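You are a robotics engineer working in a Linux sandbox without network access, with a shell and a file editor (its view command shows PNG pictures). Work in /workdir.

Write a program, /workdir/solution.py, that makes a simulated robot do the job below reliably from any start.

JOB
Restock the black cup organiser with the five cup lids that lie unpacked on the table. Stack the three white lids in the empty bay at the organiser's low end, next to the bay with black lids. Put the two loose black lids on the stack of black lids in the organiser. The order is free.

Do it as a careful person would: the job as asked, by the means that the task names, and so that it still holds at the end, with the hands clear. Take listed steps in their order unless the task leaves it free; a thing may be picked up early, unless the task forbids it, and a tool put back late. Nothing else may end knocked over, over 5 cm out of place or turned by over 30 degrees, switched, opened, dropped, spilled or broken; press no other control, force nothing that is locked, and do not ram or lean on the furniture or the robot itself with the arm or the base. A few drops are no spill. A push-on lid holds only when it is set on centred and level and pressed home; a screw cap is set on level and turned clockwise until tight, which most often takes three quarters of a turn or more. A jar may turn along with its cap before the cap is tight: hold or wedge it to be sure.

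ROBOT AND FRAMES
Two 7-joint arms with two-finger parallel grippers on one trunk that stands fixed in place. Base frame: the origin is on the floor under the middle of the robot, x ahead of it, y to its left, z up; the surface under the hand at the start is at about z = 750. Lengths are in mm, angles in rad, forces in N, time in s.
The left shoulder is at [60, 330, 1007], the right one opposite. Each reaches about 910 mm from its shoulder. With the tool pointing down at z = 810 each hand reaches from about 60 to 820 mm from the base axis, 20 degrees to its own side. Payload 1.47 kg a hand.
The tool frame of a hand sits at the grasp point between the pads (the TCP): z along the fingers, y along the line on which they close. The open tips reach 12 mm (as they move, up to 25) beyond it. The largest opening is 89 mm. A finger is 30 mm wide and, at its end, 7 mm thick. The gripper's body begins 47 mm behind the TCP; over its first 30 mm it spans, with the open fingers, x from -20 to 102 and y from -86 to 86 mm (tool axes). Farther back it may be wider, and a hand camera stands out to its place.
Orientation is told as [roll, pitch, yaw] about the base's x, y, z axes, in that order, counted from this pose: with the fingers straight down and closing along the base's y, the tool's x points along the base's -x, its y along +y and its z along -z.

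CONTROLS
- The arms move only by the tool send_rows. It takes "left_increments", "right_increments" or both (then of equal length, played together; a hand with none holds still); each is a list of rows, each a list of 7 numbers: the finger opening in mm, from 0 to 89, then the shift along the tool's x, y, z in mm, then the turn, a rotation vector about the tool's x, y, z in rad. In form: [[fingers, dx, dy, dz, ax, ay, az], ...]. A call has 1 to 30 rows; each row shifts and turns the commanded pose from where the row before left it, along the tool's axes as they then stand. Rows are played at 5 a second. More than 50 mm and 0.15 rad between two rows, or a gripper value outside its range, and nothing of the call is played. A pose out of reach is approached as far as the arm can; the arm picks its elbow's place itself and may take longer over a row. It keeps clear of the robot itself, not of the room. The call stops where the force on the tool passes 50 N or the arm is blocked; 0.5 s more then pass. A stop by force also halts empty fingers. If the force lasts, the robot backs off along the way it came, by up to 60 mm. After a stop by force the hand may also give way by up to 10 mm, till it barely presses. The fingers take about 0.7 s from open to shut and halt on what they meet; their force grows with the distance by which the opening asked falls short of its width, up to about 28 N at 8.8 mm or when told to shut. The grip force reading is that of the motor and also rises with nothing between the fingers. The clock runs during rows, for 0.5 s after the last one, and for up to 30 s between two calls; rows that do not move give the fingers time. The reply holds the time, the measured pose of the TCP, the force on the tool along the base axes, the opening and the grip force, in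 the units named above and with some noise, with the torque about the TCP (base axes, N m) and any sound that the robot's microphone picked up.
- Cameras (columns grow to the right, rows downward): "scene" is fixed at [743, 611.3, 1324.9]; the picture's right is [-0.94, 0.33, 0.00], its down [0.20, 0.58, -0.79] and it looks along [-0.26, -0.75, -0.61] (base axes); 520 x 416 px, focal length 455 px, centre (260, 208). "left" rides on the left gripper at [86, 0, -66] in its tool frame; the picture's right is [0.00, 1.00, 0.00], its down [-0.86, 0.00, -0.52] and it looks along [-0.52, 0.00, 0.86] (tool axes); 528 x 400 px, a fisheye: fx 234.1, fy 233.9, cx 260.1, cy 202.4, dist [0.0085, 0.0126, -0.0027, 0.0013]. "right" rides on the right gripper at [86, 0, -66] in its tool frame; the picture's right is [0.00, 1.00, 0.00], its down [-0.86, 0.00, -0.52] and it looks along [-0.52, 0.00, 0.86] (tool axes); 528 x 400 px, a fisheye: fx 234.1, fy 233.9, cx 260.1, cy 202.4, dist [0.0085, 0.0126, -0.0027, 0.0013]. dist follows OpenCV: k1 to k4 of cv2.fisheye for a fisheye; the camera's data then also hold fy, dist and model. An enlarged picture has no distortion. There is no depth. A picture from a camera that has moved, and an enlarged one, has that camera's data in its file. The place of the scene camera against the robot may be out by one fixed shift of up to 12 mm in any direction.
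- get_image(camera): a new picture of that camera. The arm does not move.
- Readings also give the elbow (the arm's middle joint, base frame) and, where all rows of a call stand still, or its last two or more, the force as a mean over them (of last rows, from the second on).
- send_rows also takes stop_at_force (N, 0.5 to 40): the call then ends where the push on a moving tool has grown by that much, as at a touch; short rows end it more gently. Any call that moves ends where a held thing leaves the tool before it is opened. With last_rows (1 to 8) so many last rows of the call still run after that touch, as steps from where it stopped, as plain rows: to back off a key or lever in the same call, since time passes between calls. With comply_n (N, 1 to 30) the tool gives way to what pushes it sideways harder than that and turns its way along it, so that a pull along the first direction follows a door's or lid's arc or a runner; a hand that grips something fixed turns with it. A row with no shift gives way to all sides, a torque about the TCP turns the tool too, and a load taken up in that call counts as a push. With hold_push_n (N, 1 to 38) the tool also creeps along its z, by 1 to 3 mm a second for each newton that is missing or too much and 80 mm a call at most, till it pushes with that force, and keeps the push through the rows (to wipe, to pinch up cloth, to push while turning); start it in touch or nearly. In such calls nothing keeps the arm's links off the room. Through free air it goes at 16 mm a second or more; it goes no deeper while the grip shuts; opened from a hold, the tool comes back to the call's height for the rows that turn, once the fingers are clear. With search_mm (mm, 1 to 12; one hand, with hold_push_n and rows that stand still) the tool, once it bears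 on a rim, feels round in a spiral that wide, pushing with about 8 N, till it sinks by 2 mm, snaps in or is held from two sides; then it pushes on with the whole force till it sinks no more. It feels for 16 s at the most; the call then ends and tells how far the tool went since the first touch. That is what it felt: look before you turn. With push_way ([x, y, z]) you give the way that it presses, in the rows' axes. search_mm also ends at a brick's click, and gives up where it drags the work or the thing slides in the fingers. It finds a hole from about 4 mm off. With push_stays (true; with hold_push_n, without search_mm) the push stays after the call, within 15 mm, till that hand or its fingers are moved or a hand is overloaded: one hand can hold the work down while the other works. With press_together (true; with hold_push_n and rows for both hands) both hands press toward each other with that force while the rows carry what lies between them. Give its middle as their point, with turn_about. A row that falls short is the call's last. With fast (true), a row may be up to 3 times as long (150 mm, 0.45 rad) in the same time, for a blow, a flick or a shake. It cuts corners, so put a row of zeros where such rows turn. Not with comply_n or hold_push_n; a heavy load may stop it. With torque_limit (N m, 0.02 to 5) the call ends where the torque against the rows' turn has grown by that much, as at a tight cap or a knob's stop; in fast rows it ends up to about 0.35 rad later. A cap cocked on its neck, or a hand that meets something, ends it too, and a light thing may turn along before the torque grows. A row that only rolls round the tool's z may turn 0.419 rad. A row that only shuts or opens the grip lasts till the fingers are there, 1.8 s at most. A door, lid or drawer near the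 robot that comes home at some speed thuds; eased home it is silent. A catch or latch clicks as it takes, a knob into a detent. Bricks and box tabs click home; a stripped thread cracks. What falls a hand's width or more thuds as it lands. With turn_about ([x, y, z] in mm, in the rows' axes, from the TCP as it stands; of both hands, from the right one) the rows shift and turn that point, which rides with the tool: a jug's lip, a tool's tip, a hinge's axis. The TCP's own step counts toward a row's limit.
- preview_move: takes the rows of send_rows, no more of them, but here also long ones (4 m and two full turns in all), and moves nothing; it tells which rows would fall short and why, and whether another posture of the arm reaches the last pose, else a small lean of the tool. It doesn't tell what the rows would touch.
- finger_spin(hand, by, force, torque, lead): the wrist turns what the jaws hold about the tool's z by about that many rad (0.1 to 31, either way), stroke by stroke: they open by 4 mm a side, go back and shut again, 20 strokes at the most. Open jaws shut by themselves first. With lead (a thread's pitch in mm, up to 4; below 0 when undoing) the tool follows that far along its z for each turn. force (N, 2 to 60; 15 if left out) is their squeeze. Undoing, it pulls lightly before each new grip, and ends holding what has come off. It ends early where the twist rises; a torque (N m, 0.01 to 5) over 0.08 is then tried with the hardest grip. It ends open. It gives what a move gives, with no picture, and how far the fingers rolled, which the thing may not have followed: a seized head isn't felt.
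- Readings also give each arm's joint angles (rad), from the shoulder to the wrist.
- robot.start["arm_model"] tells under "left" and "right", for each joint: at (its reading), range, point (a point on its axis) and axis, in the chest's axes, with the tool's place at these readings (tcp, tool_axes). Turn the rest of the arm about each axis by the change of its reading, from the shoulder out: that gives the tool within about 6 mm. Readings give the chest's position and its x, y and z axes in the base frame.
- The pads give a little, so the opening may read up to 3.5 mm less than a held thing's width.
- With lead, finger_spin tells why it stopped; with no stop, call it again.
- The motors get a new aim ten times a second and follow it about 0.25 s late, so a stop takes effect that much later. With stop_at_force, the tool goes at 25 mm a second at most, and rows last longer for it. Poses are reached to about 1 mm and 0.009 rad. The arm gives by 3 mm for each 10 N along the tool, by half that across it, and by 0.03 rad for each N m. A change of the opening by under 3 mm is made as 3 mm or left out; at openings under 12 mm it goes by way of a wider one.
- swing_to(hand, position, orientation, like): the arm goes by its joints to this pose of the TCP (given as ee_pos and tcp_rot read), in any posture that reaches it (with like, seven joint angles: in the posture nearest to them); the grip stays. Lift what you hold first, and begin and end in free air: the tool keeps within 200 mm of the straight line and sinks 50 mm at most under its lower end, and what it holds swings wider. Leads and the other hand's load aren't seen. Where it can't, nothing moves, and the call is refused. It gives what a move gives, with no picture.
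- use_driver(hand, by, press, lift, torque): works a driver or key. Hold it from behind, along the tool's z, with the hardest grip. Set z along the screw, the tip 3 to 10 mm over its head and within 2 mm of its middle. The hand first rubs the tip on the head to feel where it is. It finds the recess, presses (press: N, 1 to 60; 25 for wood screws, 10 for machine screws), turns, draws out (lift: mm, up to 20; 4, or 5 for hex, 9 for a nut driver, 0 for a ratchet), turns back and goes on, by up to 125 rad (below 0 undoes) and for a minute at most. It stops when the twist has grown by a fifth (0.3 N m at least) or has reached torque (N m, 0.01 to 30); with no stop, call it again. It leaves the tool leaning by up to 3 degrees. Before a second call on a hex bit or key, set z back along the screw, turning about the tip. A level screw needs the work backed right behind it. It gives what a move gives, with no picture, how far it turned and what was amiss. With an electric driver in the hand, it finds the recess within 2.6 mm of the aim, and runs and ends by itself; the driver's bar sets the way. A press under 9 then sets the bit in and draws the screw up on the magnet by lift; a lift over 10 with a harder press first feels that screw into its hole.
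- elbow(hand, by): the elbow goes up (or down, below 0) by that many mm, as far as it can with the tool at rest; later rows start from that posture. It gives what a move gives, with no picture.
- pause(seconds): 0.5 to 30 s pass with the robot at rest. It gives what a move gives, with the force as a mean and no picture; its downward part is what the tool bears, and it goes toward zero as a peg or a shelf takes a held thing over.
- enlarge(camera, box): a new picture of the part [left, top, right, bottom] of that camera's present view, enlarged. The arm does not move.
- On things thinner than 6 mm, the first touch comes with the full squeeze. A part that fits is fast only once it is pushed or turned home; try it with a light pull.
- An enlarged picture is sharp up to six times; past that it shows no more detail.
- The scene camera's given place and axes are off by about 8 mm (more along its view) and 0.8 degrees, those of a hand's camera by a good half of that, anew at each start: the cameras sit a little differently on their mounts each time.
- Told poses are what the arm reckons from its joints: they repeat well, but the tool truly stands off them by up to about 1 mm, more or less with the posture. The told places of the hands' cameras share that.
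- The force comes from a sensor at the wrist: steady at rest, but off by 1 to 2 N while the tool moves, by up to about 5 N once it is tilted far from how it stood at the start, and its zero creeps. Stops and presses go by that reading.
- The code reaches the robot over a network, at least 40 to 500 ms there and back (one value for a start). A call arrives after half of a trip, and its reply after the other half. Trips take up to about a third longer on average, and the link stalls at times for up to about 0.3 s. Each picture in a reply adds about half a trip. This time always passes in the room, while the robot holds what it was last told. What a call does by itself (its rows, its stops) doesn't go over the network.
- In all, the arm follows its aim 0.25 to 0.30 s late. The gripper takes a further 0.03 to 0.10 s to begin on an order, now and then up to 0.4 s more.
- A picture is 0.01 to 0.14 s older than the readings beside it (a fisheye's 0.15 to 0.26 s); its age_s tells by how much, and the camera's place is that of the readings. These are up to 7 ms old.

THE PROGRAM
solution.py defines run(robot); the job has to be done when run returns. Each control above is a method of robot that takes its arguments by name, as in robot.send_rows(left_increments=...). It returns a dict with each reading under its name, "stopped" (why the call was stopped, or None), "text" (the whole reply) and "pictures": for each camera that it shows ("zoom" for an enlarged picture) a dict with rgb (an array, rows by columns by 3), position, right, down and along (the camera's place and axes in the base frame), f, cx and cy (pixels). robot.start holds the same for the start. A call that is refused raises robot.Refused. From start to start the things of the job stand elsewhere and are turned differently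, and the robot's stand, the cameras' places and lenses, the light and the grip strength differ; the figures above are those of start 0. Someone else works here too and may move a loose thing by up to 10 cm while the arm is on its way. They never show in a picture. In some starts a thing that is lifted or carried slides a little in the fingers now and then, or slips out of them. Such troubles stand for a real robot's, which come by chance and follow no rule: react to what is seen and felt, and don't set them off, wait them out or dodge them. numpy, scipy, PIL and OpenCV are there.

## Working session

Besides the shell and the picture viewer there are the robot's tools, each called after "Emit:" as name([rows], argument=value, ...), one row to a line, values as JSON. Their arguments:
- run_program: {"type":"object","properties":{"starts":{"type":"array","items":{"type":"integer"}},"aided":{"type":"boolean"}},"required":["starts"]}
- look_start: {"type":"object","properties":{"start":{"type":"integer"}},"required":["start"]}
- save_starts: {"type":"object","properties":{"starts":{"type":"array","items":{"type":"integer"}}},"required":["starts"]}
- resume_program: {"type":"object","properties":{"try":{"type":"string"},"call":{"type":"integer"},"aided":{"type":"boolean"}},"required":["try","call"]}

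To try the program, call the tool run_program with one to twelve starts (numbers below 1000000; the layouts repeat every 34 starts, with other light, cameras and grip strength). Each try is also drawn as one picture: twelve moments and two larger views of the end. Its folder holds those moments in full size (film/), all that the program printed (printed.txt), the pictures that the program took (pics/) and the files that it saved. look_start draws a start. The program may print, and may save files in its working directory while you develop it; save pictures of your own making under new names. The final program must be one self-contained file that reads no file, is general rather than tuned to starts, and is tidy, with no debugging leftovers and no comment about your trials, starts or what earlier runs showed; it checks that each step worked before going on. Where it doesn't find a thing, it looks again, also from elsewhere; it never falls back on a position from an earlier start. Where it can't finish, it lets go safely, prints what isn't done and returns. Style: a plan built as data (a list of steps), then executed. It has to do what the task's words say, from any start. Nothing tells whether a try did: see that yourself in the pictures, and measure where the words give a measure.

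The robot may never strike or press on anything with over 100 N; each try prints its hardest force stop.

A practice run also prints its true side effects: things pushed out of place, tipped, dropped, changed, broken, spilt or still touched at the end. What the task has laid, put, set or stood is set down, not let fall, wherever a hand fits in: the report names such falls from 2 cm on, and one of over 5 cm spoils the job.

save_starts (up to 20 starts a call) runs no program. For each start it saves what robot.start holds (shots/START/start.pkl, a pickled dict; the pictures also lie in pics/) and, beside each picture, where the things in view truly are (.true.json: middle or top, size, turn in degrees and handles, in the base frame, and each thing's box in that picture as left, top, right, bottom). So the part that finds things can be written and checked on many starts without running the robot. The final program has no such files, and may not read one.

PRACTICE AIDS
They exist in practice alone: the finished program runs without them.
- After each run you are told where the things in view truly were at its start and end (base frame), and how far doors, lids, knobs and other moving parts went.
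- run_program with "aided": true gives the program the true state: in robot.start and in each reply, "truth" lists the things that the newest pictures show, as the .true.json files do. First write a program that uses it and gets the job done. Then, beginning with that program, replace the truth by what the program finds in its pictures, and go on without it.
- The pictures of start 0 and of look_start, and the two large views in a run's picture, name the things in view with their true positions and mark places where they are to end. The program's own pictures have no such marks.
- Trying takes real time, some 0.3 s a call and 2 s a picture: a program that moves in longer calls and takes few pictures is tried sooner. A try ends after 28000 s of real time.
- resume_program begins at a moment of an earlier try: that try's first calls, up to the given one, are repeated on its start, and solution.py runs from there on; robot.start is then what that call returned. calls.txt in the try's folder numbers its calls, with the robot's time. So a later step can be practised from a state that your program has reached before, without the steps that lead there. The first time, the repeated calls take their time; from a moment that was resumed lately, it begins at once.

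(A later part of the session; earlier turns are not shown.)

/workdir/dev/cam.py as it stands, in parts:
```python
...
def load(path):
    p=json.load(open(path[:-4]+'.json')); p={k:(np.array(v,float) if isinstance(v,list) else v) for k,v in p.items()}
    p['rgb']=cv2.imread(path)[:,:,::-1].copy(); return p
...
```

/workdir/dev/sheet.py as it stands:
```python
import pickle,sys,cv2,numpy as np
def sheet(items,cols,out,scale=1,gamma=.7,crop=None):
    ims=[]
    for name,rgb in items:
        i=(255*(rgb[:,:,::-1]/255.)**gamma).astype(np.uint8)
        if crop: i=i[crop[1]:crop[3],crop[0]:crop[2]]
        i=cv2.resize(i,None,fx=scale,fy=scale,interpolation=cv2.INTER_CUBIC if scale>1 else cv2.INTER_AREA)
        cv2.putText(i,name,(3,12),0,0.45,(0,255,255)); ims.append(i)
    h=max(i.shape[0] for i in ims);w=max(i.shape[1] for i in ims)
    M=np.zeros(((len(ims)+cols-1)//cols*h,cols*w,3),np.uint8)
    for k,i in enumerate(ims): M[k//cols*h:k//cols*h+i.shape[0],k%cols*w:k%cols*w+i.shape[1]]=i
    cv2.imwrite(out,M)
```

View /workdir/dev/m1.png

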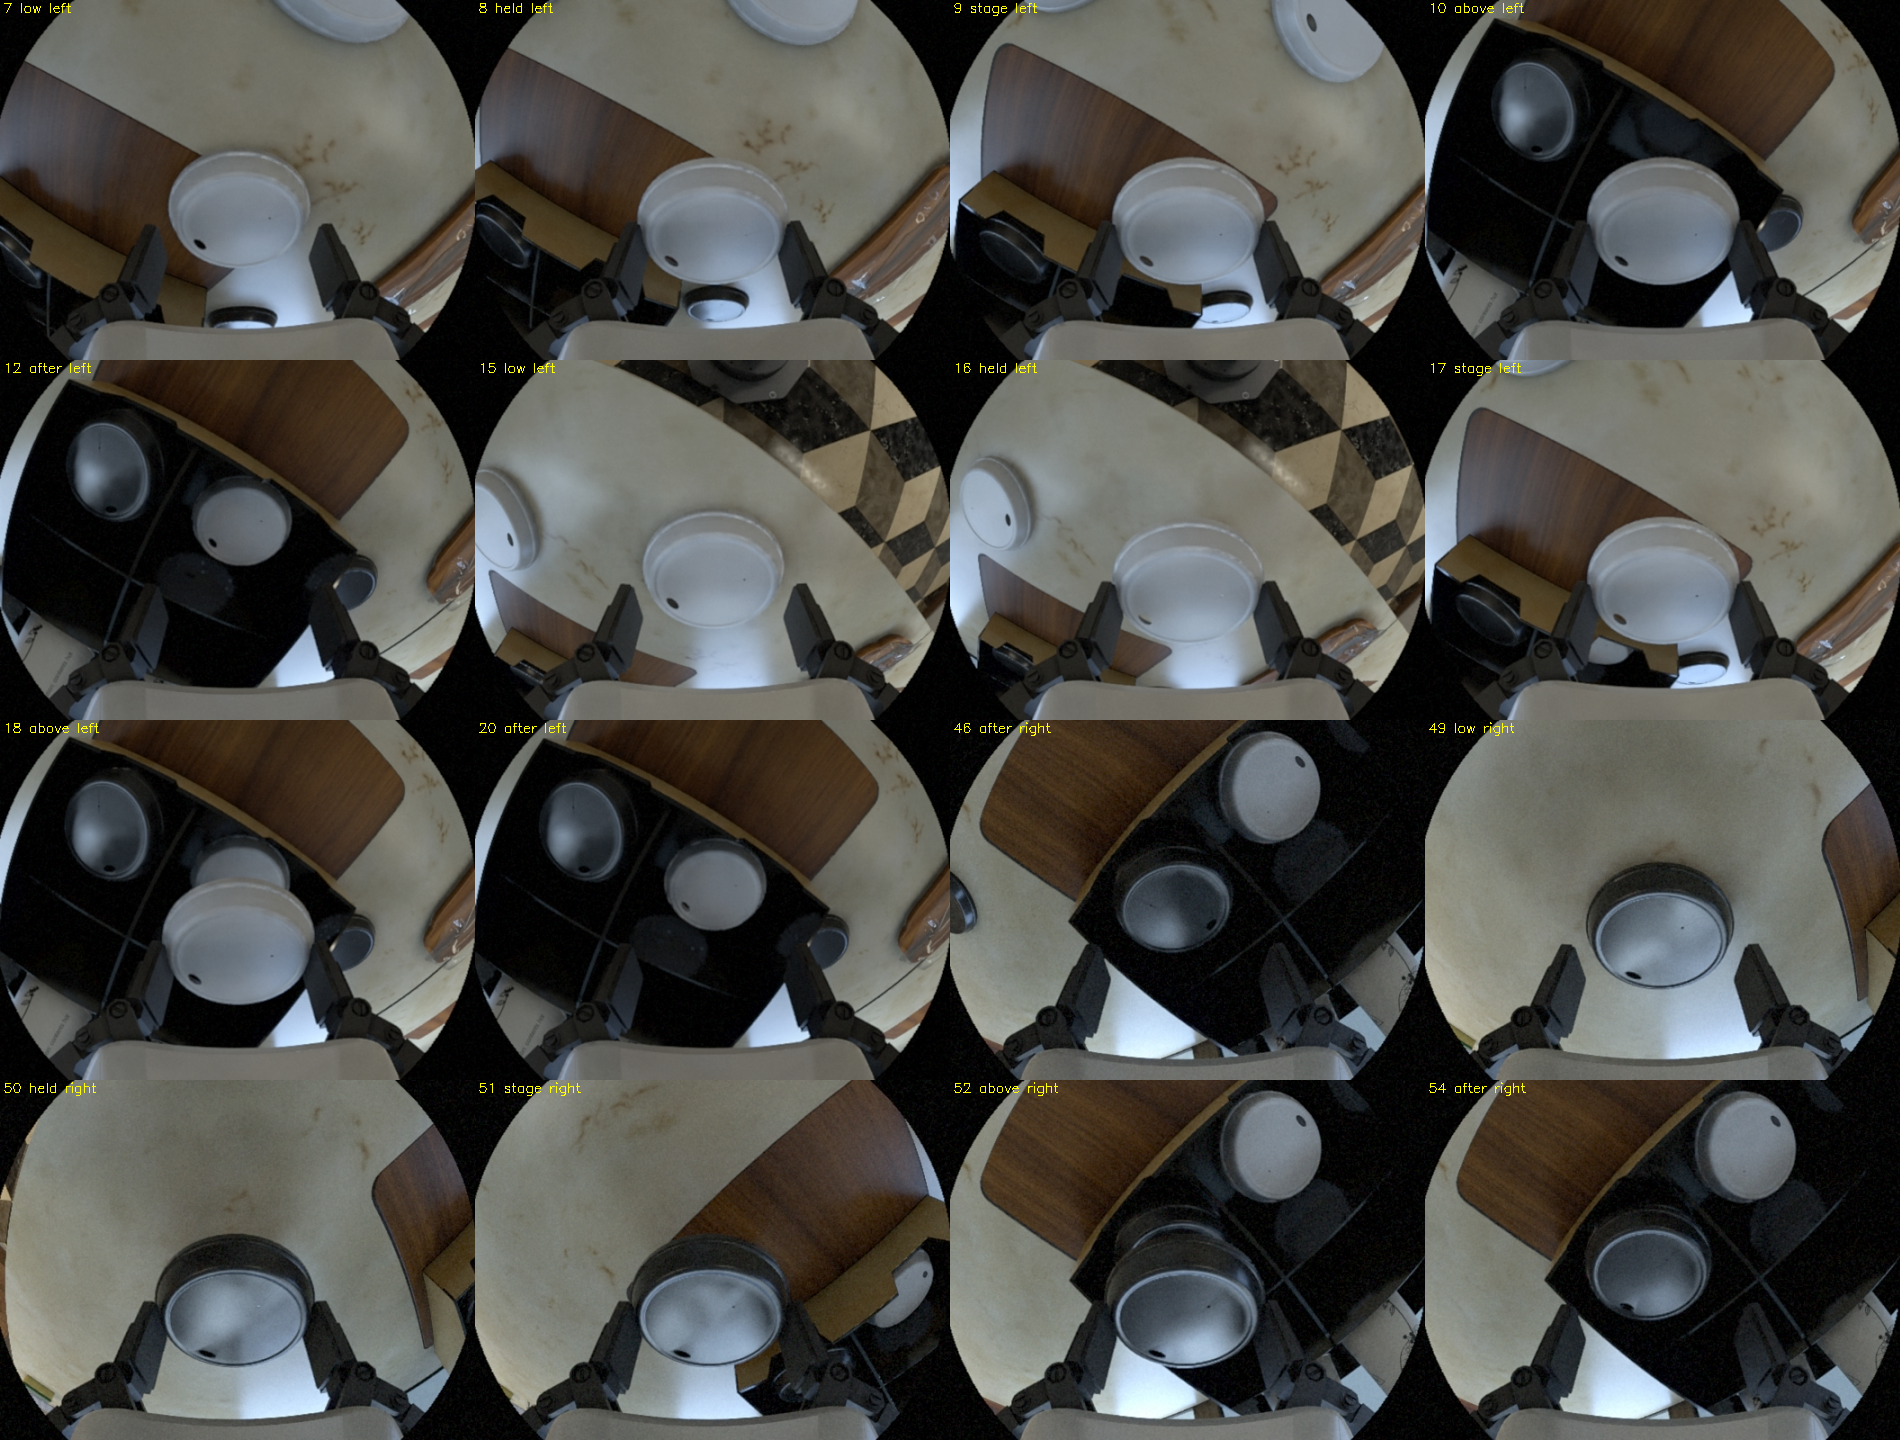

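```bash
cd /workdir/dev; python - <<'E'
import json,glob,collections,pickle,numpy as np
D=collections.defaultdict(list)
for f in glob.glob('../shots/*/pics/*.true.json'):
    j=json.load(open(f))
    for t in (j if isinstance(j,list) else j.get('things',j)):
        if 'centre' in t: D[t['name']].append(t['centre']+t['size']+[t['foot_top_z'][1]])
for k,v in D.items(): v=np.array(v); print(k,len(v),v.min(0),v.max(0))
S=[pickle.load(open(f'../shots/{s}/start.pkl','rb')) for s in range(34)]
for k in ('left_ee_pos','right_ee_pos','left_tcp_rot','right_tcp_rot','chest position'): a=np.array([s[k] for s in S]); print(k,a.min(0),a.max(0))
for k in ('left_joint angles','right_joint angles'): a=np.array([s[k] for s in S]); print(k,a.min(0),a.max(0))
print(S[0]['arm_model']['left'])
E
```

```text
Traceback (most recent call last):
  File "<stdin>", line 6, in <module>
KeyError: 'size'
```

```bash
cd /workdir/dev; cat > p1.py <<'E'
"""Restock the cup organiser: three white lids into the empty bay, two black lids onto the black stack.

All measuring is done with the hand cameras. Lengths are in mm, angles in rad, forces in N.
"""
from dataclasses import dataclass, field, replace

import cv2
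import numpy as np
from scipy.ndimage import gaussian_filter1d, maximum_filter
from scipy.optimize import least_squares
from scipy.spatial.transform import Rotation

# The table and the lids. Heights on a lid count from its foot.
TABLE = 750.0
LID_RADIUS, LID_HEIGHT = 47.5, 17.0
CROWN_RADIUS, CROWN_HEIGHT = 39.6, 16.0
LID_RINGS = np.array([[47.1, 0.0], [47.1, 4.5], [CROWN_RADIUS, CROWN_HEIGHT]])  # radius, height
SIP_HOLE_HEIGHT = 15.7
NEST_PITCH = 6.0

# The organiser, in its own frame: x inward from the middle of its low front face, y to the left.
BAY_FLOOR = 753.0
BAYS = {"white": (56.0, 55.0), "black": (56.0, -71.0)}
RIM = np.array([  # the top edge of the outer walls, with the two notches in the front
    [150, 127, 870], [0, 127, 802], [0, 93, 802], [0, 85.5, 784], [0, 39.5, 784], [0, 32, 802],
    [0, -32, 802], [0, -39.5, 784], [0, -85.5, 784], [0, -93, 802], [0, -127, 802], [150, -127, 870]])

DOWN = np.diag([-1.0, 1.0, -1.0])


# ---------------------------------------------------------------- geometry

def turn(vector):
    return Rotation.from_rotvec(vector).as_matrix()


def tipped(tilt):
    """The rotation that tips the vertical toward the horizontal vector `tilt`, by its length."""
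    return turn([-tilt[1], tilt[0], 0.0])


def length(vectors):
    return np.linalg.norm(vectors, axis=-1)


def unit(vectors):
    return vectors / length(vectors)[..., None]


def heading(angle):
    return np.stack([np.cos(angle), np.sin(angle)], -1)


def compass(count):
    return heading(np.arange(count) * 2 * np.pi / count)


def grid(*axes):
    return np.stack(np.meshgrid(*axes, indexing="ij"), -1)


def at_height(places, z):
    xy = np.asarray(places, float)[..., :2]
    return np.concatenate([xy, np.broadcast_to(z, xy.shape[:-1])[..., None]], -1)


def along_path(corners, spacing):
    """Points and tangents at about that spacing along a broken line."""
    corners = np.asarray(corners, float)
    points, tangents = [], []
    for start, leg in zip(corners, np.diff(corners, axis=0)):
        count = max(1, round(length(leg) / spacing))
        points.append(start + np.outer((np.arange(count) + 0.5) / count, leg))
        tangents.append(np.tile(unit(leg), (count, 1)))
    return np.concatenate(points), np.concatenate(tangents)


@dataclass
class Lid:
    colour: str
    foot: np.ndarray
    tilt: np.ndarray = field(default_factory=lambda: np.zeros(2))


class Organiser:
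    def __init__(self, place):
        self.place = np.array(place, float)  # x, y, yaw
        self.origin, self.axes = at_height(self.place, 0.0), turn([0.0, 0.0, self.place[2]])

    def to_base(self, points):
        return self.origin + np.asarray(points, float) @ self.axes.T

    def to_local(self, points):
        return (points - self.origin) @ self.axes

    def covers(self, point):
        x, y, _ = self.to_local(point)
        return 0 < x < 290 and abs(y) < 127


# ---------------------------------------------------------------- pictures

class View:
    """A picture of a hand's fisheye camera, with the hand itself masked out."""

    def __init__(self, picture, tcp, tool, opening, mount):
        self.picture = picture
        red, green, blue = np.moveaxis(cv2.GaussianBlur(picture["rgb"].astype(np.float32), (0, 0), 0.6), -1, 0)
        self.tones = np.dstack([(red + green + blue) / 3, 1.2 * (blue - (red + green) / 2), 0.8 * (red - green)])
        u, _, v = np.linalg.svd(np.array([picture[axis] for axis in ("right", "down", "along")], float))
        self.told_axes = u @ v
        self.remount(mount)
        rows, columns = np.indices(red.shape)
        in_lens = np.hypot(columns - picture["cx"], rows - picture["cy"]) < 1.08 * picture["f"]
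        self.clear = (in_lens & (rows > 2) & (rows < picture["cy"] + 0.56 * picture["f"])).astype(np.uint8)
        for side in (-1, 1):
            pad = grid([-18, 18], side * (opening / 2 + np.array([-2, 15])), [-30, 17])
            link = grid([-18, 18], side * np.array([opening / 2 - 8, 88]), [-80, -24])
            for part in (pad, link):
                self.hide(tcp + part.reshape(-1, 3) @ tool.T)
        self.bright = np.percentile(self.tones[..., 0][self.clear > 0], 90)

    def remount(self, mount):
        """Correct the camera's told place by a small turn and shift in its own axes."""
        self.origin = np.array(self.picture["position"], float) + mount[3:] @ self.told_axes
        self.axes = turn(mount[:3]).T @ self.told_axes

    def local(self, points):
        return (points - self.origin) @ self.axes.T

    def project(self, points):
        lens, local = self.picture, self.local(points)
        radius = length(local[..., :2]) + 1e-9
        angle = np.arctan2(radius, local[..., 2])
        scale = angle * np.polyval([*lens["dist"][::-1], 1.0], angle ** 2) / radius
        return local[..., :2] * scale[..., None] * [lens["f"], lens["fy"]] + [lens["cx"], lens["cy"]]

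    def hide(self, points):
        cv2.fillConvexPoly(self.clear, cv2.convexHull(self.project(points).astype(np.int32)), 0)

    def sample(self, points):
        """The tones (brightness first) at a two-dimensional array of points, and which of them are in sight."""
        pixels = self.project(points).astype(np.float32)
        return (cv2.remap(self.tones, pixels, None, cv2.INTER_LINEAR),
                cv2.remap(self.clear, pixels, None, cv2.INTER_NEAREST) > 0)


@dataclass
class Curve:
    """An edge expected in a view; it runs anticlockwise as seen from above."""
    view: View
    points: np.ndarray
    tangents: np.ndarray
    sign: int = 0  # 1: brighter outside, -1: brighter inside, 0: any change of tone
    used: object = True  # which of the points count


@dataclass
class Fit:
    values: np.ndarray
    seen: float  # share of the curves that is in sight
    match: float  # share of that which lies on edges of the picture


def find_edges(curve, reach):
    """Search across a curve for edges; gives their points and normals (camera axes), weights and visibility."""
    view, points = curve.view, curve.points
    normals = unit(np.cross(points - view.origin, curve.tangents))
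    pixel = length(points - view.origin) / view.picture["f"]
    across = np.linspace(-1, 1, 41)
    steps = across * (reach + 1.5 * pixel)[:, None]
    lines = points[:, None] + steps[..., None] * normals[:, None]
    tones, seen = zip(*(view.sample(lines + shift * curve.tangents[:, None]) for shift in (-1.6, -0.8, 0, 0.8, 1.6)))
    seen = np.all(seen, (0, 2)) & curve.used
    spacing = steps[:, 1] - steps[:, 0]
    slope = np.gradient(gaussian_filter1d(np.mean(tones, 0), 1.0, axis=1), axis=1) * (pixel / spacing)[:, None, None]
    strength = np.maximum(curve.sign * slope[..., 0], 0) if curve.sign else length(slope)
    peaks = np.zeros(strength.shape, bool)
    peaks[:, 1:-1] = (strength[:, 1:-1] >= strength[:, :-2]) & (strength[:, 1:-1] > strength[:, 2:])
    row, best = np.arange(len(points)), (peaks * strength * np.exp(-(1.3 * across) ** 2)).argmax(1).clip(1, 39)
    before, top, after = (strength[row, best + k] for k in (-1, 0, 1))
    offset = steps[row, best] + spacing * np.clip(0.5 * (after - before) / (2 * top - before - after + 1e-6), -0.5, 0.5)
    weight = seen * peaks[row, best] * top ** 2 / (top ** 2 + 1.5 ** 2)
    return view.local(points + offset[:, None] * normals), normals @ view.axes.T, weight, seen, pixel


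def fit_edges(curves, start, slack, reaches):
    """Move the values from `start`, by about `slack` at most, until curves(values) lie on the pictures' edges."""
    values = start = np.array(start, float)
    slack = np.array(slack, float)
    for reach in reaches:
        expected = curves(values)
        found, normals, weight, seen, pixel = map(np.concatenate, zip(*(find_edges(c, reach) for c in expected)))

        def misses(trial):
            points = np.concatenate([c.view.local(c.points) for c in curves(trial)])
            return ((points - found) * normals).sum(1) / pixel

        tolerance = np.maximum(0.5, 0.25 * reach / pixel)
        for _ in range(4):
            miss = misses(values)
            jacobian = np.stack([(misses(values + nudge) - miss) * 1e3 for nudge in np.diag(slack) * 1e-3], 1)
            weighted = jacobian.T * weight / (1 + (miss / tolerance) ** 2)
            values = values - slack * np.linalg.solve(weighted @ jacobian + np.eye(len(start)),
                                                      weighted @ miss + (values - start) / slack)
    used = sum(np.broadcast_to(c.used, len(c.points)).sum() for c in expected)
    return Fit(values, seen.sum() / used, (weight * (np.abs(misses(values)) < 1.0)).sum() / max(seen.sum(), 1))


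# ---------------------------------------------------------------- finding lids

AROUND = compass(90)
ALONG = at_height(AROUND[:, ::-1] * [-1, 1], 0.0)


def silhouette(eye, feet, directions):
    """The outline of level lids as seen from `eye`, on the plane of their feet."""
    height = eye[2] - feet[..., 2:]
    spread = height / (height - LID_RINGS[:, 1])
    centres = eye[:2] + (feet[..., None, :2] - eye[:2]) * spread[..., None]
    radii = LID_RINGS[:, 0] * spread
    ring = (centres @ directions.T + radii[..., None]).argmax(-2)
    return np.take_along_axis(centres, ring[..., None], -2) + np.take_along_axis(radii, ring, -1)[..., None] * directions


def lid_curves(view, place, colour=None, in_bay=False):
    """The edges of a lid at `place` (foot and tilt). In a bay only the rim of its crown shows."""
    foot, axes = place[:3], tipped(place[3:])
    eye = (view.origin - foot) @ axes
    facing = AROUND @ unit(eye)[:2]
    crown = Curve(view, foot + at_height(CROWN_RADIUS * AROUND, CROWN_HEIGHT) @ axes.T, ALONG @ axes.T, -1)
    if in_bay:
        return [crown]
    outline = Curve(view, foot + at_height(silhouette(eye, np.zeros(3), AROUND), 0.0) @ axes.T, crown.tangents)
    if colour is None:
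        return [outline]
    if colour == "white":  # its near foot fades into the table
        return [replace(outline, used=facing < 0.3), replace(crown, used=facing > 0.1)]
    return [replace(outline, sign=1), replace(crown, used=facing > 0.1)]


def fit_lid(views, foot, slack, colour=None, in_bay=False, tilt=(0.0, 0.0), reaches=(4, 2.5, 1.5)):
    return fit_edges(lambda place: [curve for view in views for curve in lid_curves(view, place, colour, in_bay)],
                     [*foot, *tilt], slack, reaches)


def lid_candidates(view):
    """Places on the table under the camera where edges run as the outline of a lid would."""
    span, margin, fine, pitch = max(view.origin[2] - TABLE, 160.0), 90.0, 1.5, 3.0
    corner = view.origin[:2] - span - margin
    tones, seen = view.sample(at_height(corner + grid(*[np.arange(0, 2 * (span + margin), fine)] * 2), TABLE))
    seen = cv2.erode(seen.astype(np.uint8), np.ones((5, 5), np.uint8))
    dx, dy = np.gradient(cv2.GaussianBlur(tones, (0, 0), 0.8), axis=(0, 1))
    xx, yy, xy = (cv2.GaussianBlur((a * b).sum(-1), (0, 0), 1.0) for a, b in ((dx, dx), (dy, dy), (dx, dy)))
    flow = (xx - yy + 2j * xy) / (xx + yy + 1.0) * seen
    offsets, directions = grid(*[np.arange(-span, span, pitch)] * 2), compass(32)
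    feet = at_height(view.origin[:2] + offsets, TABLE)
    cells = np.rint((silhouette(view.origin, feet, directions) - corner) / fine).astype(int).clip(0, len(seen) - 1)
    i, j = cells[..., 0], cells[..., 1]
    score = (flow[i, j] * (directions @ [1, -1j]) ** 2).real.sum(-1) / np.maximum(seen[i, j].sum(-1), 24)
    return feet[(score == maximum_filter(score, int(60 / pitch))) & (score > 0.5) & (length(offsets) < span)]


def wall_tone(view, foot):
    """The brightness of a lid's side wall against the bright parts of the picture; its top may glare."""
    near = AROUND[np.argsort(AROUND @ (view.origin - foot)[:2])[-40:]]
    return np.median(view.sample(foot + at_height(43.0 * near, 9.0)[None])[0][..., 0]) / view.bright


def sight_lids(view):
    lids = []
    for foot in lid_candidates(view):
        fit = fit_lid([view], foot, [10, 10, 8, 1e-4, 1e-4])
        if fit.seen > 0.8 and fit.match > 0.65:
            lids.append(Lid("white" if wall_tone(view, fit.values[:3]) > 0.33 else "black", fit.values[:3]))
    return lids


def sip_hole(view, foot):
    """The middle of the dark hole in a white lid, or None if it doesn't show."""
    offsets = grid(*[np.arange(-42, 42, 0.5)] * 2)
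    points = foot + at_height(offsets, SIP_HOLE_HEIGHT)
    tones, seen = view.sample(points)
    tone, top = tones[..., 0], length(offsets) < 36
    smooth = np.where(top, cv2.GaussianBlur(tone, (0, 0), 3), np.inf)
    darkest, white = np.unravel_index(smooth.argmin(), smooth.shape), np.median(tone[top])
    if not seen[top].all() or smooth[darkest] > 0.6 * white:
        return None
    weight = np.maximum(0.8 * white - tone, 0) * (length(offsets - offsets[darkest]) < 9)
    return (points * weight[..., None]).sum((0, 1)) / weight.sum()


def fit_mount(views):
    """The camera mount that makes the white lids' sip holes agree among the views, and the misses in pixels."""
    holes, sightings = [], []
    for view in views:
        for lid in sight_lids(view):
            hole = sip_hole(view, lid.foot) if lid.colour == "white" and lid.foot[2] < TABLE + 25 else None
            if hole is not None:
                if all(length(hole[:2] - known) > 30 for known in holes):
                    holes.append(hole[:2])
                sightings.append((view, length(hole[:2] - holes).argmin(), unit(view.local(hole))))
    slack = np.array([0.008] * 3 + [5.0] * 3)

    def misses(values):
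        for view in views:
            view.remount(values[:6])
        places = at_height(values[6:].reshape(-1, 2), TABLE + SIP_HOLE_HEIGHT)
        return np.array([(unit(view.local(places[k])) - ray) * view.picture["f"] for view, k, ray in sightings])

    values = np.r_[np.zeros(6), np.ravel(holes)]
    for loss in ("soft_l1", "cauchy"):
        values = least_squares(lambda v: np.r_[misses(v).ravel() / 0.3, v[:6] / slack], values, loss=loss).x
    return values[:6], length(misses(values).reshape(-1, 3))


# ---------------------------------------------------------------- finding the organiser

RIM_POINTS, RIM_TANGENTS = along_path(RIM, 4.0)


def fit_organiser(views, organiser, reaches=(6, 3, 1.5)):
    def curves(place):
        trial = Organiser(place)
        return [Curve(view, trial.to_base(RIM_POINTS), RIM_TANGENTS @ trial.axes.T, 1) for view in views]
    return fit_edges(curves, organiser.place, [10, 10, 0.05], reaches)


def search_organiser(views):
    """Slide the rim over the table until it is dark just inside it and light just outside."""
    cell = 4.0
    plane = grid(np.arange(250, 1100, cell), np.arange(-600, 600, cell))
    probes = [(np.array([0, y, 802]), np.array([1, 0, 0])) for y in (-110, -80, -40, -15, 15, 40, 80, 110)]
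    probes += [(np.array([x, 127 * side, 802 + 0.45 * x]), np.array([0, -side, 0]))
               for x in (15, 55, 95, 135) for side in (-1, 1)]
    darkness = {}
    for z in {point[2] for point, _ in probes}:
        samples = [(view, *view.sample(at_height(plane, z))) for view in views]
        darkness[z] = (sum(seen * (1 / (1 + (tones[..., 0] / (0.13 * view.bright)) ** 4) - 0.5)
                           for view, tones, seen in samples) / np.maximum(sum(seen for *_, seen in samples), 1))
    places = []
    for yaw in np.arange(-0.6, 0.61, 0.05):
        score = sum(sign * np.roll(darkness[point[2]],
                                   -np.rint((turn([0, 0, yaw]) @ (point + sign * 8 * inward))[:2] / cell).astype(int), (0, 1))
                    for point, inward in probes for sign in (1, -1))
        score = cv2.GaussianBlur(score, (0, 0), 1.5)
        places.append((score.max(), *plane.reshape(-1, 2)[score.argmax()], yaw))
    return fit_organiser(views, Organiser(max(places)[1:]), (12, 8, 5, 3, 2))
E
cat > h.py <<'E'
import pickle,time,numpy as np,cv2
from scipy.spatial.transform import Rotation
import importlib,os
S=importlib.import_module(os.environ.get('SOL','p1'))
np.set_printoptions(precision=1,suppress=True,linewidth=220)
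def from_log(l,m=np.zeros(6)):
    h=l['side'];st=l['state']
    tcp=np.array(st[h+'_ee_pos']);R=Rotation.from_euler('xyz',st[h+'_tcp_rot']).as_matrix()@S.DOWN
    v=S.View(l['pic'],tcp,R,st[h+'_opening'],m); v.tcp=tcp; v.tool=R; return v
def load(run): return pickle.load(open(f'/workdir/runs/{run}/log.pkl','rb'))
RUNS=['008_start1','008_start2','008_start4','008_start5','008_start8','008_start23']
E
cat > t10.py <<'E'
from h import *
M={}
for run in RUNS+['007_start14','007_start0']:
  L=load(run)
  bay=np.array([t['top'] for l in L for t in l['truth'] if t['name']=='front left organiser bay'][0]); O=np.r_[bay[0]-56,bay[1]-55,0]
  for h in('left','right'):
    t0=time.time()
    sv=[from_log(l) for l in L if l['side']==h and l['tag']=='survey']
    if sv: f=S.search_organiser(sv); print(run,h,'org0',(f.values-O)*[1,1,57],round(f.seen,2),round(f.match,2),round(time.time()-t0,1),end=' ')
    vs=sv+[from_log(l) for l in L if l['side']==h and l['tag']=='cal']
    m,miss=S.fit_mount(vs); M[run,h]=m
    print('mount',m[:3]*57.3,m[3:],len(miss),np.sort(miss)[-3:],round(time.time()-t0,1))
    if sv:
      f=S.fit_organiser(vs,S.Organiser(f.values)); print('    org1',(f.values-O)*[1,1,57],round(f.seen,2),round(f.match,2),end=' ')
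      for l in L:
        if l['side']==h and l['tag']=='org':
            f=S.fit_organiser([from_log(l,m)],S.Organiser(O+[3,-3,.01])); print('|',(f.values-O)*[1,1,57],round(f.seen,2),round(f.match,2),end=' ')
      print()
pickle.dump(M,open('mounts.pkl','wb'))
E
python t10.py
```

```text
008_start1 left org0 [ 6.9 -5.8 -0.2] 0.75 0.67 0.2 mount [ 0.4 -0.1  0.1] [ 4.9 -4.6  2.2] 12 [0.2 0.2 0.2] 1.1
    org1 [ 0.2 -0.8 -0.1] 0.37 0.89 | [ 1.  -0.4 -0.1] 0.77 0.96 | [-0.5  0.2 -0.2] 0.82 0.91 | [ 0.4 -0.2 -0.2] 0.89 0.96 
008_start1 right org0 [-0.4 -3.4 -0.3] 0.56 0.94 0.1 mount [-0.3  0.4  0.1] [ 2.4 -2.9  5.9] 8 [0.1 0.2 0.3] 1.0
    org1 [ 0.8 -1.3 -0.3] 0.21 0.75 | [ 0.6 -1.4  0.2] 0.8 0.72 | [0.6 0.9 0.2] 0.6 0.97 | [1.1 0.7 0.1] 0.94 0.68 
008_start2 left org0 [358.5 260.2   0.6] 0.34 0.41 0.1 mount [-0.2  0.5  0.1] [ 0.5  4.6 -6.7] 10 [0.2 0.2 0.4] 1.0
    org1 [374.2 260.4  -0.1] 0.13 0.32 | [-0.3 -1.9  0.1] 0.75 0.99 | [ 0.4 -1.7  0.1] 0.92 0.98 | [ 0.3 -1.9  0. ] 0.85 0.93 
008_start2 right org0 [-6.7 -0.6 -0.2] 0.59 0.87 0.1 mount [-0.4  0.3  0.1] [-1.3  3.6  1.5] 8 [0.1 0.2 0.2] 1.0
    org1 [-0.1  0.   0.3] 0.44 0.86 | [-0.4 -0.9  0.1] 0.75 0.96 | [-0.5 -1.2  0.2] 0.6 0.99 | [-0.9 -1.2  0.3] 0.89 0.7 
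008_start4 left org0 [-0.3 -4.6 -0.3] 0.68 0.88 0.1 mount [-0.1 -0.  -0. ] [ 2.3 -0.1  2.2] 10 [0.1 0.1 0.2] 0.9
    org1 [ 0.8 -1.9 -0.3] 0.27 0.92 | [ 0.5 -0.9 -0.2] 0.75 0.96 | [ 0.2 -1.  -0.3] 0.82 0.93 | [ 0.4 -0.7 -0.3] 0.87 0.92 
008_start4 right org0 [-2.9  3.6 -2.4] 0.59 0.51 0.1 mount [-0.1  0.6  0.4] [-0.1  0.  11.2] 9 [0.1 0.2 0.6] 1.0
    org1 [ 0.4 -0.6 -0.1] 0.25 0.89 | [ 0.1 -0.6  0.1] 0.76 0.96 | [ 0.3 -0.6  0. ] 0.59 0.99 | [ 0.4 -0.6  0. ] 0.94 0.78 
008_start5 left org0 [370.6 280.1   0.4] 0.33 0.48 0.1 mount [-0.9  0.5  0. ] [ 3.4 -5.1  4.2] 10 [0.2 0.3 0.5] 1.0
    org1 [370.1 282.6  -0.5] 0.12 0.35 | [ 0.1 -0.5  0. ] 0.77 0.97 | [ 0.  -0.1  0. ] 0.71 0.93 | [ 0.2 -0.1  0. ] 0.89 0.94 
008_start5 right org0 [ 5.4 -3.5  0.1] 0.61 0.75 0.1 mount [ 0.  -0.2 -0.3] [ 3.9 -0.5 -4.4] 8 [0.1 0.1 0.2] 0.9
    org1 [2.9 1.1 0.2] 0.27 0.84 | [ 0.1 -0.2  0.1] 0.77 0.96 | [-0.2  0.3  0.1] 0.62 0.96 | [-0.2 -0.1  0.1] 0.92 0.8 
008_start8 left org0 [ 3.9  2.  -0. ] 0.56 0.61 0.1 mount [0.2 0.2 0.1] [  1.5   1.9 -11.1] 12 [0.2 0.2 0.2] 1.1
    org1 [ 0.6 -0.7 -0.4] 0.3 0.86 | [ 1.1 -0.4  0. ] 0.77 0.93 | [ 1.   0.1 -0.1] 0.99 0.93 | [ 0.9 -0.5 -0. ] 0.85 0.88 
008_start8 right org0 [-7.2  0.6  0.5] 0.56 0.85 0.1 mount [-0.3  0.1  0.6] [0.4 0.8 5.7] 10 [0.2 0.2 0.3] 1.0
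    org1 [-0.9 -0.2  0.1] 0.25 0.94 | [-0.1 -0.4 -0. ] 0.75 0.93 | [-0.  -0.4  0. ] 0.59 0.99 | [ 0.1 -0.3 -0. ] 0.91 0.85 
008_start23 left org0 [ 0.2 -3.4 -0.1] 0.61 0.85 0.1 mount [0.2 0.2 0. ] [ 2.8  2.6 -0.7] 11 [0.3 0.3 0.9] 1.0
    org1 [ 1.  -0.3 -0.3] 0.27 0.87 | [ 0.7  0.3 -0. ] 0.75 0.9 | [ 0.4 -0.1 -0. ] 0.89 0.93 | [ 0.7 -0.2  0.1] 0.86 0.95 
008_start23 right org0 [-7.7  9.2  0.4] 0.6 0.47 0.1 mount [ 0.3 -0.3  0.3] [-3.2  3.3 10.9] 9 [0.2 0.2 0.3] 1.0
    org1 [-0.3 -0.4  0.1] 0.26 0.93 | [-0.2  0.3  0. ] 0.75 0.88 | [ 0.1 -0.1  0.1] 0.59 0.99 | [0.4 0.1 0.1] 0.91 0.92 
mount [-0.1 -0.2  0.1] [-1.7 -1.  -6. ] 12 [0.1 0.1 0.2] 1.0
mount [0. 0. 0.] [0. 0. 0.] 0 [] 0.8
mount [0.3 0.2 0. ] [-2.2  2.7 -0. ] 9 [0.2 0.2 0.2] 0.9
mount [-0.  0. -0.] [0. 0. 0.] 1 [0.] 0.8
```

```bash
cd /workdir/dev; sed -i 's/np.arange(250, 1100, cell), np.arange(-600, 600, cell)/np.arange(250, 950, cell), np.arange(-500, 500, cell)/' p1.py; python t10.py | grep org0 | cut -c1-60; cat > t11.py <<'E'
from h import *
M=pickle.load(open('mounts.pkl','rb')); M0=pickle.load(open('true_mounts.pkl','rb'))
for k in (('007_start14','right'),('007_start0','right')): M[k]=M0[k]
E={'white':[],'black':[]}
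for run in RUNS+['007_start14']:
  L=load(run)
  for l in L:
    if l['tag'] in('hover','low'):
      v=from_log(l,M[run,l['side']])
      c=min([t['centre'] for t in l['truth'] if t['name']=='cup lid'],key=lambda c:np.hypot(c[0]-v.tcp[0],c[1]-v.tcp[1])); c=np.array([c[0],c[1],750.])
      lid=min(S.sight_lids(v),key=lambda x:S.length(x.foot-c))
      f=S.fit_lid([v],S.at_height(lid.foot,750.),[10,10,1e-3,1e-4,1e-4],lid.colour)
      g=S.fit_lid([v],lid.foot,[10,10,5,.1,.1],lid.colour)
      R=S.turn([0,0,l['state'][l['side']+'_tcp_rot'][2]])
      print(run[4:],l['side'][0],l['tag'],lid.colour,'%.2f'%S.wall_tone(v,c),(lid.foot-c)@R,'|',(f.values[:3]-c)@R,'%.2f'%f.match,'|',(g.values[:3]-c)@R,g.values[3:]@R[:2,:2]*57,'%.2f'%g.match)
      E[lid.colour].append(np.r_[(f.values[:3]-c)@R,(g.values[:3]-c)@R,g.values[3:]@R[:2,:2]*57])
for k in E: print(k,np.mean(E[k],0),np.std(E[k],0))
E
python t11.py
python - <<'E'
import json,glob,collections,pickle,numpy as np
D=collections.defaultdict(list)
for f in glob.glob('../shots/*/pics/*.true.json'):
    j=json.load(open(f))
    for t in (j if isinstance(j,list) else j.get('things',j)):
        if 'size' in t and 'centre' in t: D[t['name']].append(t['centre']+t['size']+[t['foot_top_z'][1]])
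for k,v in D.items(): v=np.array(v); print(k,len(v),v.min(0),v.max(0))
S=[pickle.load(open(f'../shots/{s}/start.pkl','rb')) for s in range(34)]
for k in ('left_ee_pos','right_ee_pos','left_tcp_rot','right_tcp_rot','chest position'): a=np.array([s[k] for s in S]); print(k,a.min(0),a.max(0))
for k in ('left_joint angles','right_joint angles'): a=np.array([s[k] for s in S]); print(k,a.min(0),a.max(0))
print(S[0]['arm_model']['left'])
E
```

```text
008_start1 left org0 [ 6.9 -5.8 -0.2] 0.75 0.67 0.1 mount [ 
008_start1 right org0 [-0.4 -3.4 -0.3] 0.56 0.94 0.1 mount [
008_start2 left org0 [-0.6 -2.7 -0.1] 0.68 0.47 0.1 mount [-
008_start2 right org0 [-6.7 -0.6 -0.2] 0.59 0.87 0.1 mount [
008_start4 left org0 [-0.3 -4.6 -0.3] 0.68 0.88 0.1 mount [-
008_start4 right org0 [-2.9  3.6 -2.4] 0.59 0.51 0.1 mount [
008_start5 left org0 [-0.6 -8.7  0.2] 0.6 0.67 0.1 mount [-0
008_start5 right org0 [ 5.4 -3.5  0.1] 0.61 0.75 0.1 mount [
008_start8 left org0 [ 3.9  2.  -0. ] 0.56 0.61 0.1 mount [0
008_start8 right org0 [-7.2  0.6  0.5] 0.56 0.85 0.1 mount [
008_start23 left org0 [ 0.2 -3.4 -0.1] 0.61 0.85 0.1 mount [
008_start23 right org0 [-7.7  9.2  0.4] 0.6 0.47 0.1 mount [
start1 l hover white 0.67 [ 1.8 -0.8 -1.2] | [-1.  -0.4  0. ] 0.81 | [-0.3 -0.5  0.1] [-1.8  0.4] 0.93
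start1 l hover white 0.63 [ 2.3 -0.7 -0.8] | [-0.4 -0.4  0. ] 0.70 | [ 0.6 -0.5 -0.1] [-2.3  0.1] 0.93
start1 l hover black 0.11 [ 0.6 -0.2 -1.5] | [ 0.2 -0.5 -0. ] 0.67 | [-0.1 -0.5  0.1] [ 3.  -2.5] 0.76
start1 r hover white 0.46 [ 5.2  1.1 -7.3] | [ 2.9  2.  -0. ] 0.46 | [ 3.8  1.3 -5.7] [1.7 1.6] 0.81
start1 r hover black 0.10 [ 1.7 -0.  -2.3] | [ 1.2 -0.3 -0. ] 0.49 | [ 1.7 -0.  -2.1] [3.9 0.4] 0.74
start2 l hover white 0.51 [ 3.1 -2.2 -5.8] | [ 1.2 -1.5 -0. ] 0.59 | [ 2.3 -2.3 -4.7] [ 1.9 -0.2] 0.85
start2 l hover white 0.60 [ 1.5 -1.  -2.1] | [-1.2 -0.7  0. ] 0.90 | [ 0.  -0.9 -1.3] [-2.4  0.3] 0.93
start2 l hover black 0.09 [ 0.1 -1.5 -1. ] | [ 0.1 -1.5 -0. ] 0.72 | [-0.2 -1.5 -1.3] [ 4.5 -0.6] 0.78
start2 r hover white 0.63 [ 1.2 -0.3  0.4] | [-0.5 -0.4  0. ] 0.74 | [-0.4 -0.4  1.4] [-1.5 -0.4] 0.97
start2 r hover black 0.11 [-0.5 -0.5  0.9] | [-0.3 -0.4  0. ] 0.71 | [-0.7 -0.3  0.9] [3.9 3.5] 0.71
start4 l hover white 0.67 [ 1.4 -0.9 -0.8] | [-0.9 -0.7  0. ] 0.80 | [-0.2 -0.8 -0.1] [-1.8  0.2] 0.93
start4 l hover white 0.69 [ 1.  -0.8 -0.2] | [-1.  -0.6  0. ] 0.66 | [-0.6 -0.6  0.6] [-1.8  0.4] 0.95
start4 l hover black 0.11 [-0.2 -0.9 -0. ] | [ 0.1 -1.  -0. ] 0.70 | [-0.5 -1.   0.6] [ 2.8 -0.5] 0.86
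start4 r hover white 0.63 [ 2.5 -0.3 -1.7] | [-0.  -0.3 -0. ] 0.73 | [-0.4 -0.4 -0.7] [1.2 0.5] 0.82
start4 r hover black 0.11 [ 0.6 -0.6 -0.4] | [ 0.7 -0.7 -0. ] 0.75 | [ 0.8 -0.5  0.2] [2.9 0.8] 0.78
cup lid 717 [ 318. -334.  758.   95.   95.   17.  767.] [787. 365. 791.  95.  95.  17. 800.]
wooden tray 102 [428. 336. 758. 180. 280.  16. 766.] [528. 436. 758. 180. 280.  16. 766.]
paper cup 261 [ 826. -113.  860.   90.   90.  130.  925.] [926.  92. 923.  90.  90. 130. 988.]
cup organiser 45 [735. -42. 818. 254. 290. 136. 886.] [835.  58. 818. 254. 290. 136. 886.]
left_ee_pos [364.4 119.8 969.3] [ 612.2  302.6 1079.4]
right_ee_pos [ 371.9 -289.8  971.3] [ 591.5 -104.1 1077.5]
left_tcp_rot [-0.002 -0.002 -0.004] [0.005 0.002 0.004]
right_tcp_rot [-0.003 -0.003 -0.005] [0.002 0.002 0.003]
chest position [-2.0000e-01 -2.0000e-01  1.0068e+03] [2.0000e-01 2.0000e-01 1.0072e+03]
left_joint angles [-0.49  -0.838 -1.454  1.595 -0.838  1.134 -2.92 ] [ 1.936  0.459  0.883  2.248 -0.028  1.529 -2.382]
right_joint angles [-1.108 -0.677 -1.548  1.662 -0.749  1.117 -2.754] [ 1.984  0.744  1.592  2.168  0.003  1.515 -2.409]
{'at': [0.68661, -0.20246, -0.2344, 2.18411, -0.05166, 1.15541, -2.66442], 'range': [[-3.05433, 3.05433], [-2.02458, 2.05949], [-3.05433, 3.05433], [-0.05236, 3.15905], [-3.05433, 3.05433], [-1.65806, 3.10669], [-3.05433, 3.05433]], 'point': [[60.0, 330.0, 0.0], [60.0, 330.0, 0.0], [14.4, 367.3, 287.0], [60.8, 345.1, 297.3], [368.7, 190.3, 229.8], [368.7, 190.3, 229.8], [436.2, 155.4, 132.7]], 'axis': [[0.0, 0.0, -1.0], [0.6339, 0.7734, 0.0], [0.1555, -0.1275, -0.9796], [0.4406, 0.8965, -0.0467], [-0.8125, 0.4204, 0.4039], [0.4597, 0.8881, 0.0005], [0.0001, -0.0006, 1.0]], 'slides': [False, False, False, False, False, False, False], 'tcp': [436.2, 155.5, -17.1], 'tool_axes':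 [[-1.0, 0.0005, 0.0001], [0.0005, 1.0, 0.0006], [-0.0001, 0.0006, -1.0]]}Traceback (most recent call last):
  File "/workdir/dev/t11.py", line 11, in <module>
    lid=min(S.sight_lids(v),key=lambda x:S.length(x.foot-c))
ValueError: min() iterable argument is empty
```

```bash
cd /workdir/dev; cat > t12.py <<'E'
from h import *
M=pickle.load(open('mounts.pkl','rb')); M0=pickle.load(open('true_mounts.pkl','rb'))
for k in (('007_start14','right'),('007_start0','right')): M[k]=M0[k]
bad=[];n=0;fp=[];tones={'white':[],'black':[]}
for run in RUNS+['007_start14']:
  L=load(run)
  for i,l in enumerate(L):
    if l['tag'] in('hover','low','cal','survey'):
      v=from_log(l,M[run,l['side']] if l['tag'] in('hover','low') else np.zeros(6))
      C=S.lid_candidates(v); F=[S.fit_lid([v],c,[10,10,8,1e-4,1e-4]) for c in C]
      T=np.array([[*t['centre'][:2],750.] for t in l['truth'] if t['name']=='cup lid' and t['centre'][2]<760])
      for f in F:
        if S.length(T[:,:2]-f.values[:2]).min()>20 and f.match>.5 and f.seen>.6: fp.append((run,i,f.values[:3].round(),round(f.seen,2),round(f.match,2)))
      for c in T:
        if S.length((c-v.origin)[:2])>max(v.origin[2]-750,160)-15: continue
        P=S.lid_curves(v,np.r_[c,0,0])[0].points
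        if v.sample(P[None])[1].mean()<.95: continue
        n+=1
        g=[f for f in F if S.length((f.values-np.r_[c,0,0])[:2])<20]
        if g: t=S.wall_tone(v,g[0].values[:3]); tones['white' if t>.3 else 'black'].append(t)
        if not g or g[0].match<.72 or g[0].seen<.8:
            print(run,i,l['tag'],c,[(f.values[:3]-c,round(f.seen,2),round(f.match,2)) for f in g])
            px=v.project(c+[0,0,8]).astype(int); im=cv2.copyMakeBorder(l['pic']['rgb'],100,100,100,100,0)[px[1]+10:px[1]+190,px[0]+10:px[0]+190]
            bad.append((f'{run[4:]} {i}',im))
print(n,len(bad)); print(fp)
for k,t in tones.items(): print(k,np.sort(t)[[0,1,2,-3,-2,-1]]*100)
from sheet import sheet
sheet(bad[:20],5,'m1.png',2,.8)
E
python t12.py
```

```text
008_start4 19 cal [372. -77. 750.] [(array([-2.4,  0.8,  1.6]), np.float64(1.0), np.float64(0.67))]
008_start4 20 hover [372. -77. 750.] [(array([ 1.5, -2. , -1.7]), np.float64(1.0), np.float64(0.71))]
008_start5 7 hover [528. 217. 750.] [(array([-1.6, -2.7, -2.3]), np.float64(1.0), np.float64(0.6))]
008_start8 6 cal [380. -79. 750.] [(array([ 3.1,  6.7, -3. ]), np.float64(1.0), np.float64(0.67))]
008_start8 16 cal [ 513. -134.  750.] [(array([ 4.1, -0.2, -4.7]), np.float64(1.0), np.float64(0.7))]
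008_start23 15 cal [340. -74. 750.] [(array([ 7.1,  2.2, -6.7]), np.float64(1.0), np.float64(0.69))]
007_start14 7 low [589. 157. 750.] [(array([ 3. ,  0.8, -2. ]), np.float64(1.0), np.float64(0.69))]
197 7
[('008_start1', 1, array([566., -48., 753.]), np.float64(0.78), np.float64(0.64)), ('008_start2', 1, array([597., 298., 752.]), np.float64(0.67), np.float64(0.59)), ('008_start2', 13, array([651.,  35., 741.]), np.float64(1.0), np.float64(0.65)), ('008_start2', 15, array([691., -14., 747.]), np.float64(1.0), np.float64(0.62)), ('008_start5', 1, array([325., 451., 744.]), np.float64(1.0), np.float64(0.65)), ('008_start5', 13, array([664., -28., 742.]), np.float64(1.0), np.float64(0.96)), ('008_start8', 0, array([556., 393., 743.]), np.float64(1.0), np.float64(0.53)), ('008_start8', 13, array([713., -22., 743.]), np.float64(1.0), np.float64(0.72)), ('008_start23', 13, array([652., -12., 747.]), np.float64(1.0), np.float64(0.92)), ('007_start14', 34, array([ 249., -491.,  759.]), np.float64(0.66), np.float64(0.53)), ('007_start14', 34, array([ 295., -396.,  765.]), np.float64(1.0), np.float64(0.67)), ('007_start14', 35, array([791.,  21., 740.]), np.float64(1.0), np.float64(0.7)), ('007_start14', 38, array([302., 112., 751.]), np.float64(1.0), np.float64(0.58))]
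white [ 45.7  47.6  47.9 107.8 109.5 111.9]
black [ 6.3  6.6  6.7 15.9 16.9 17.9]
```

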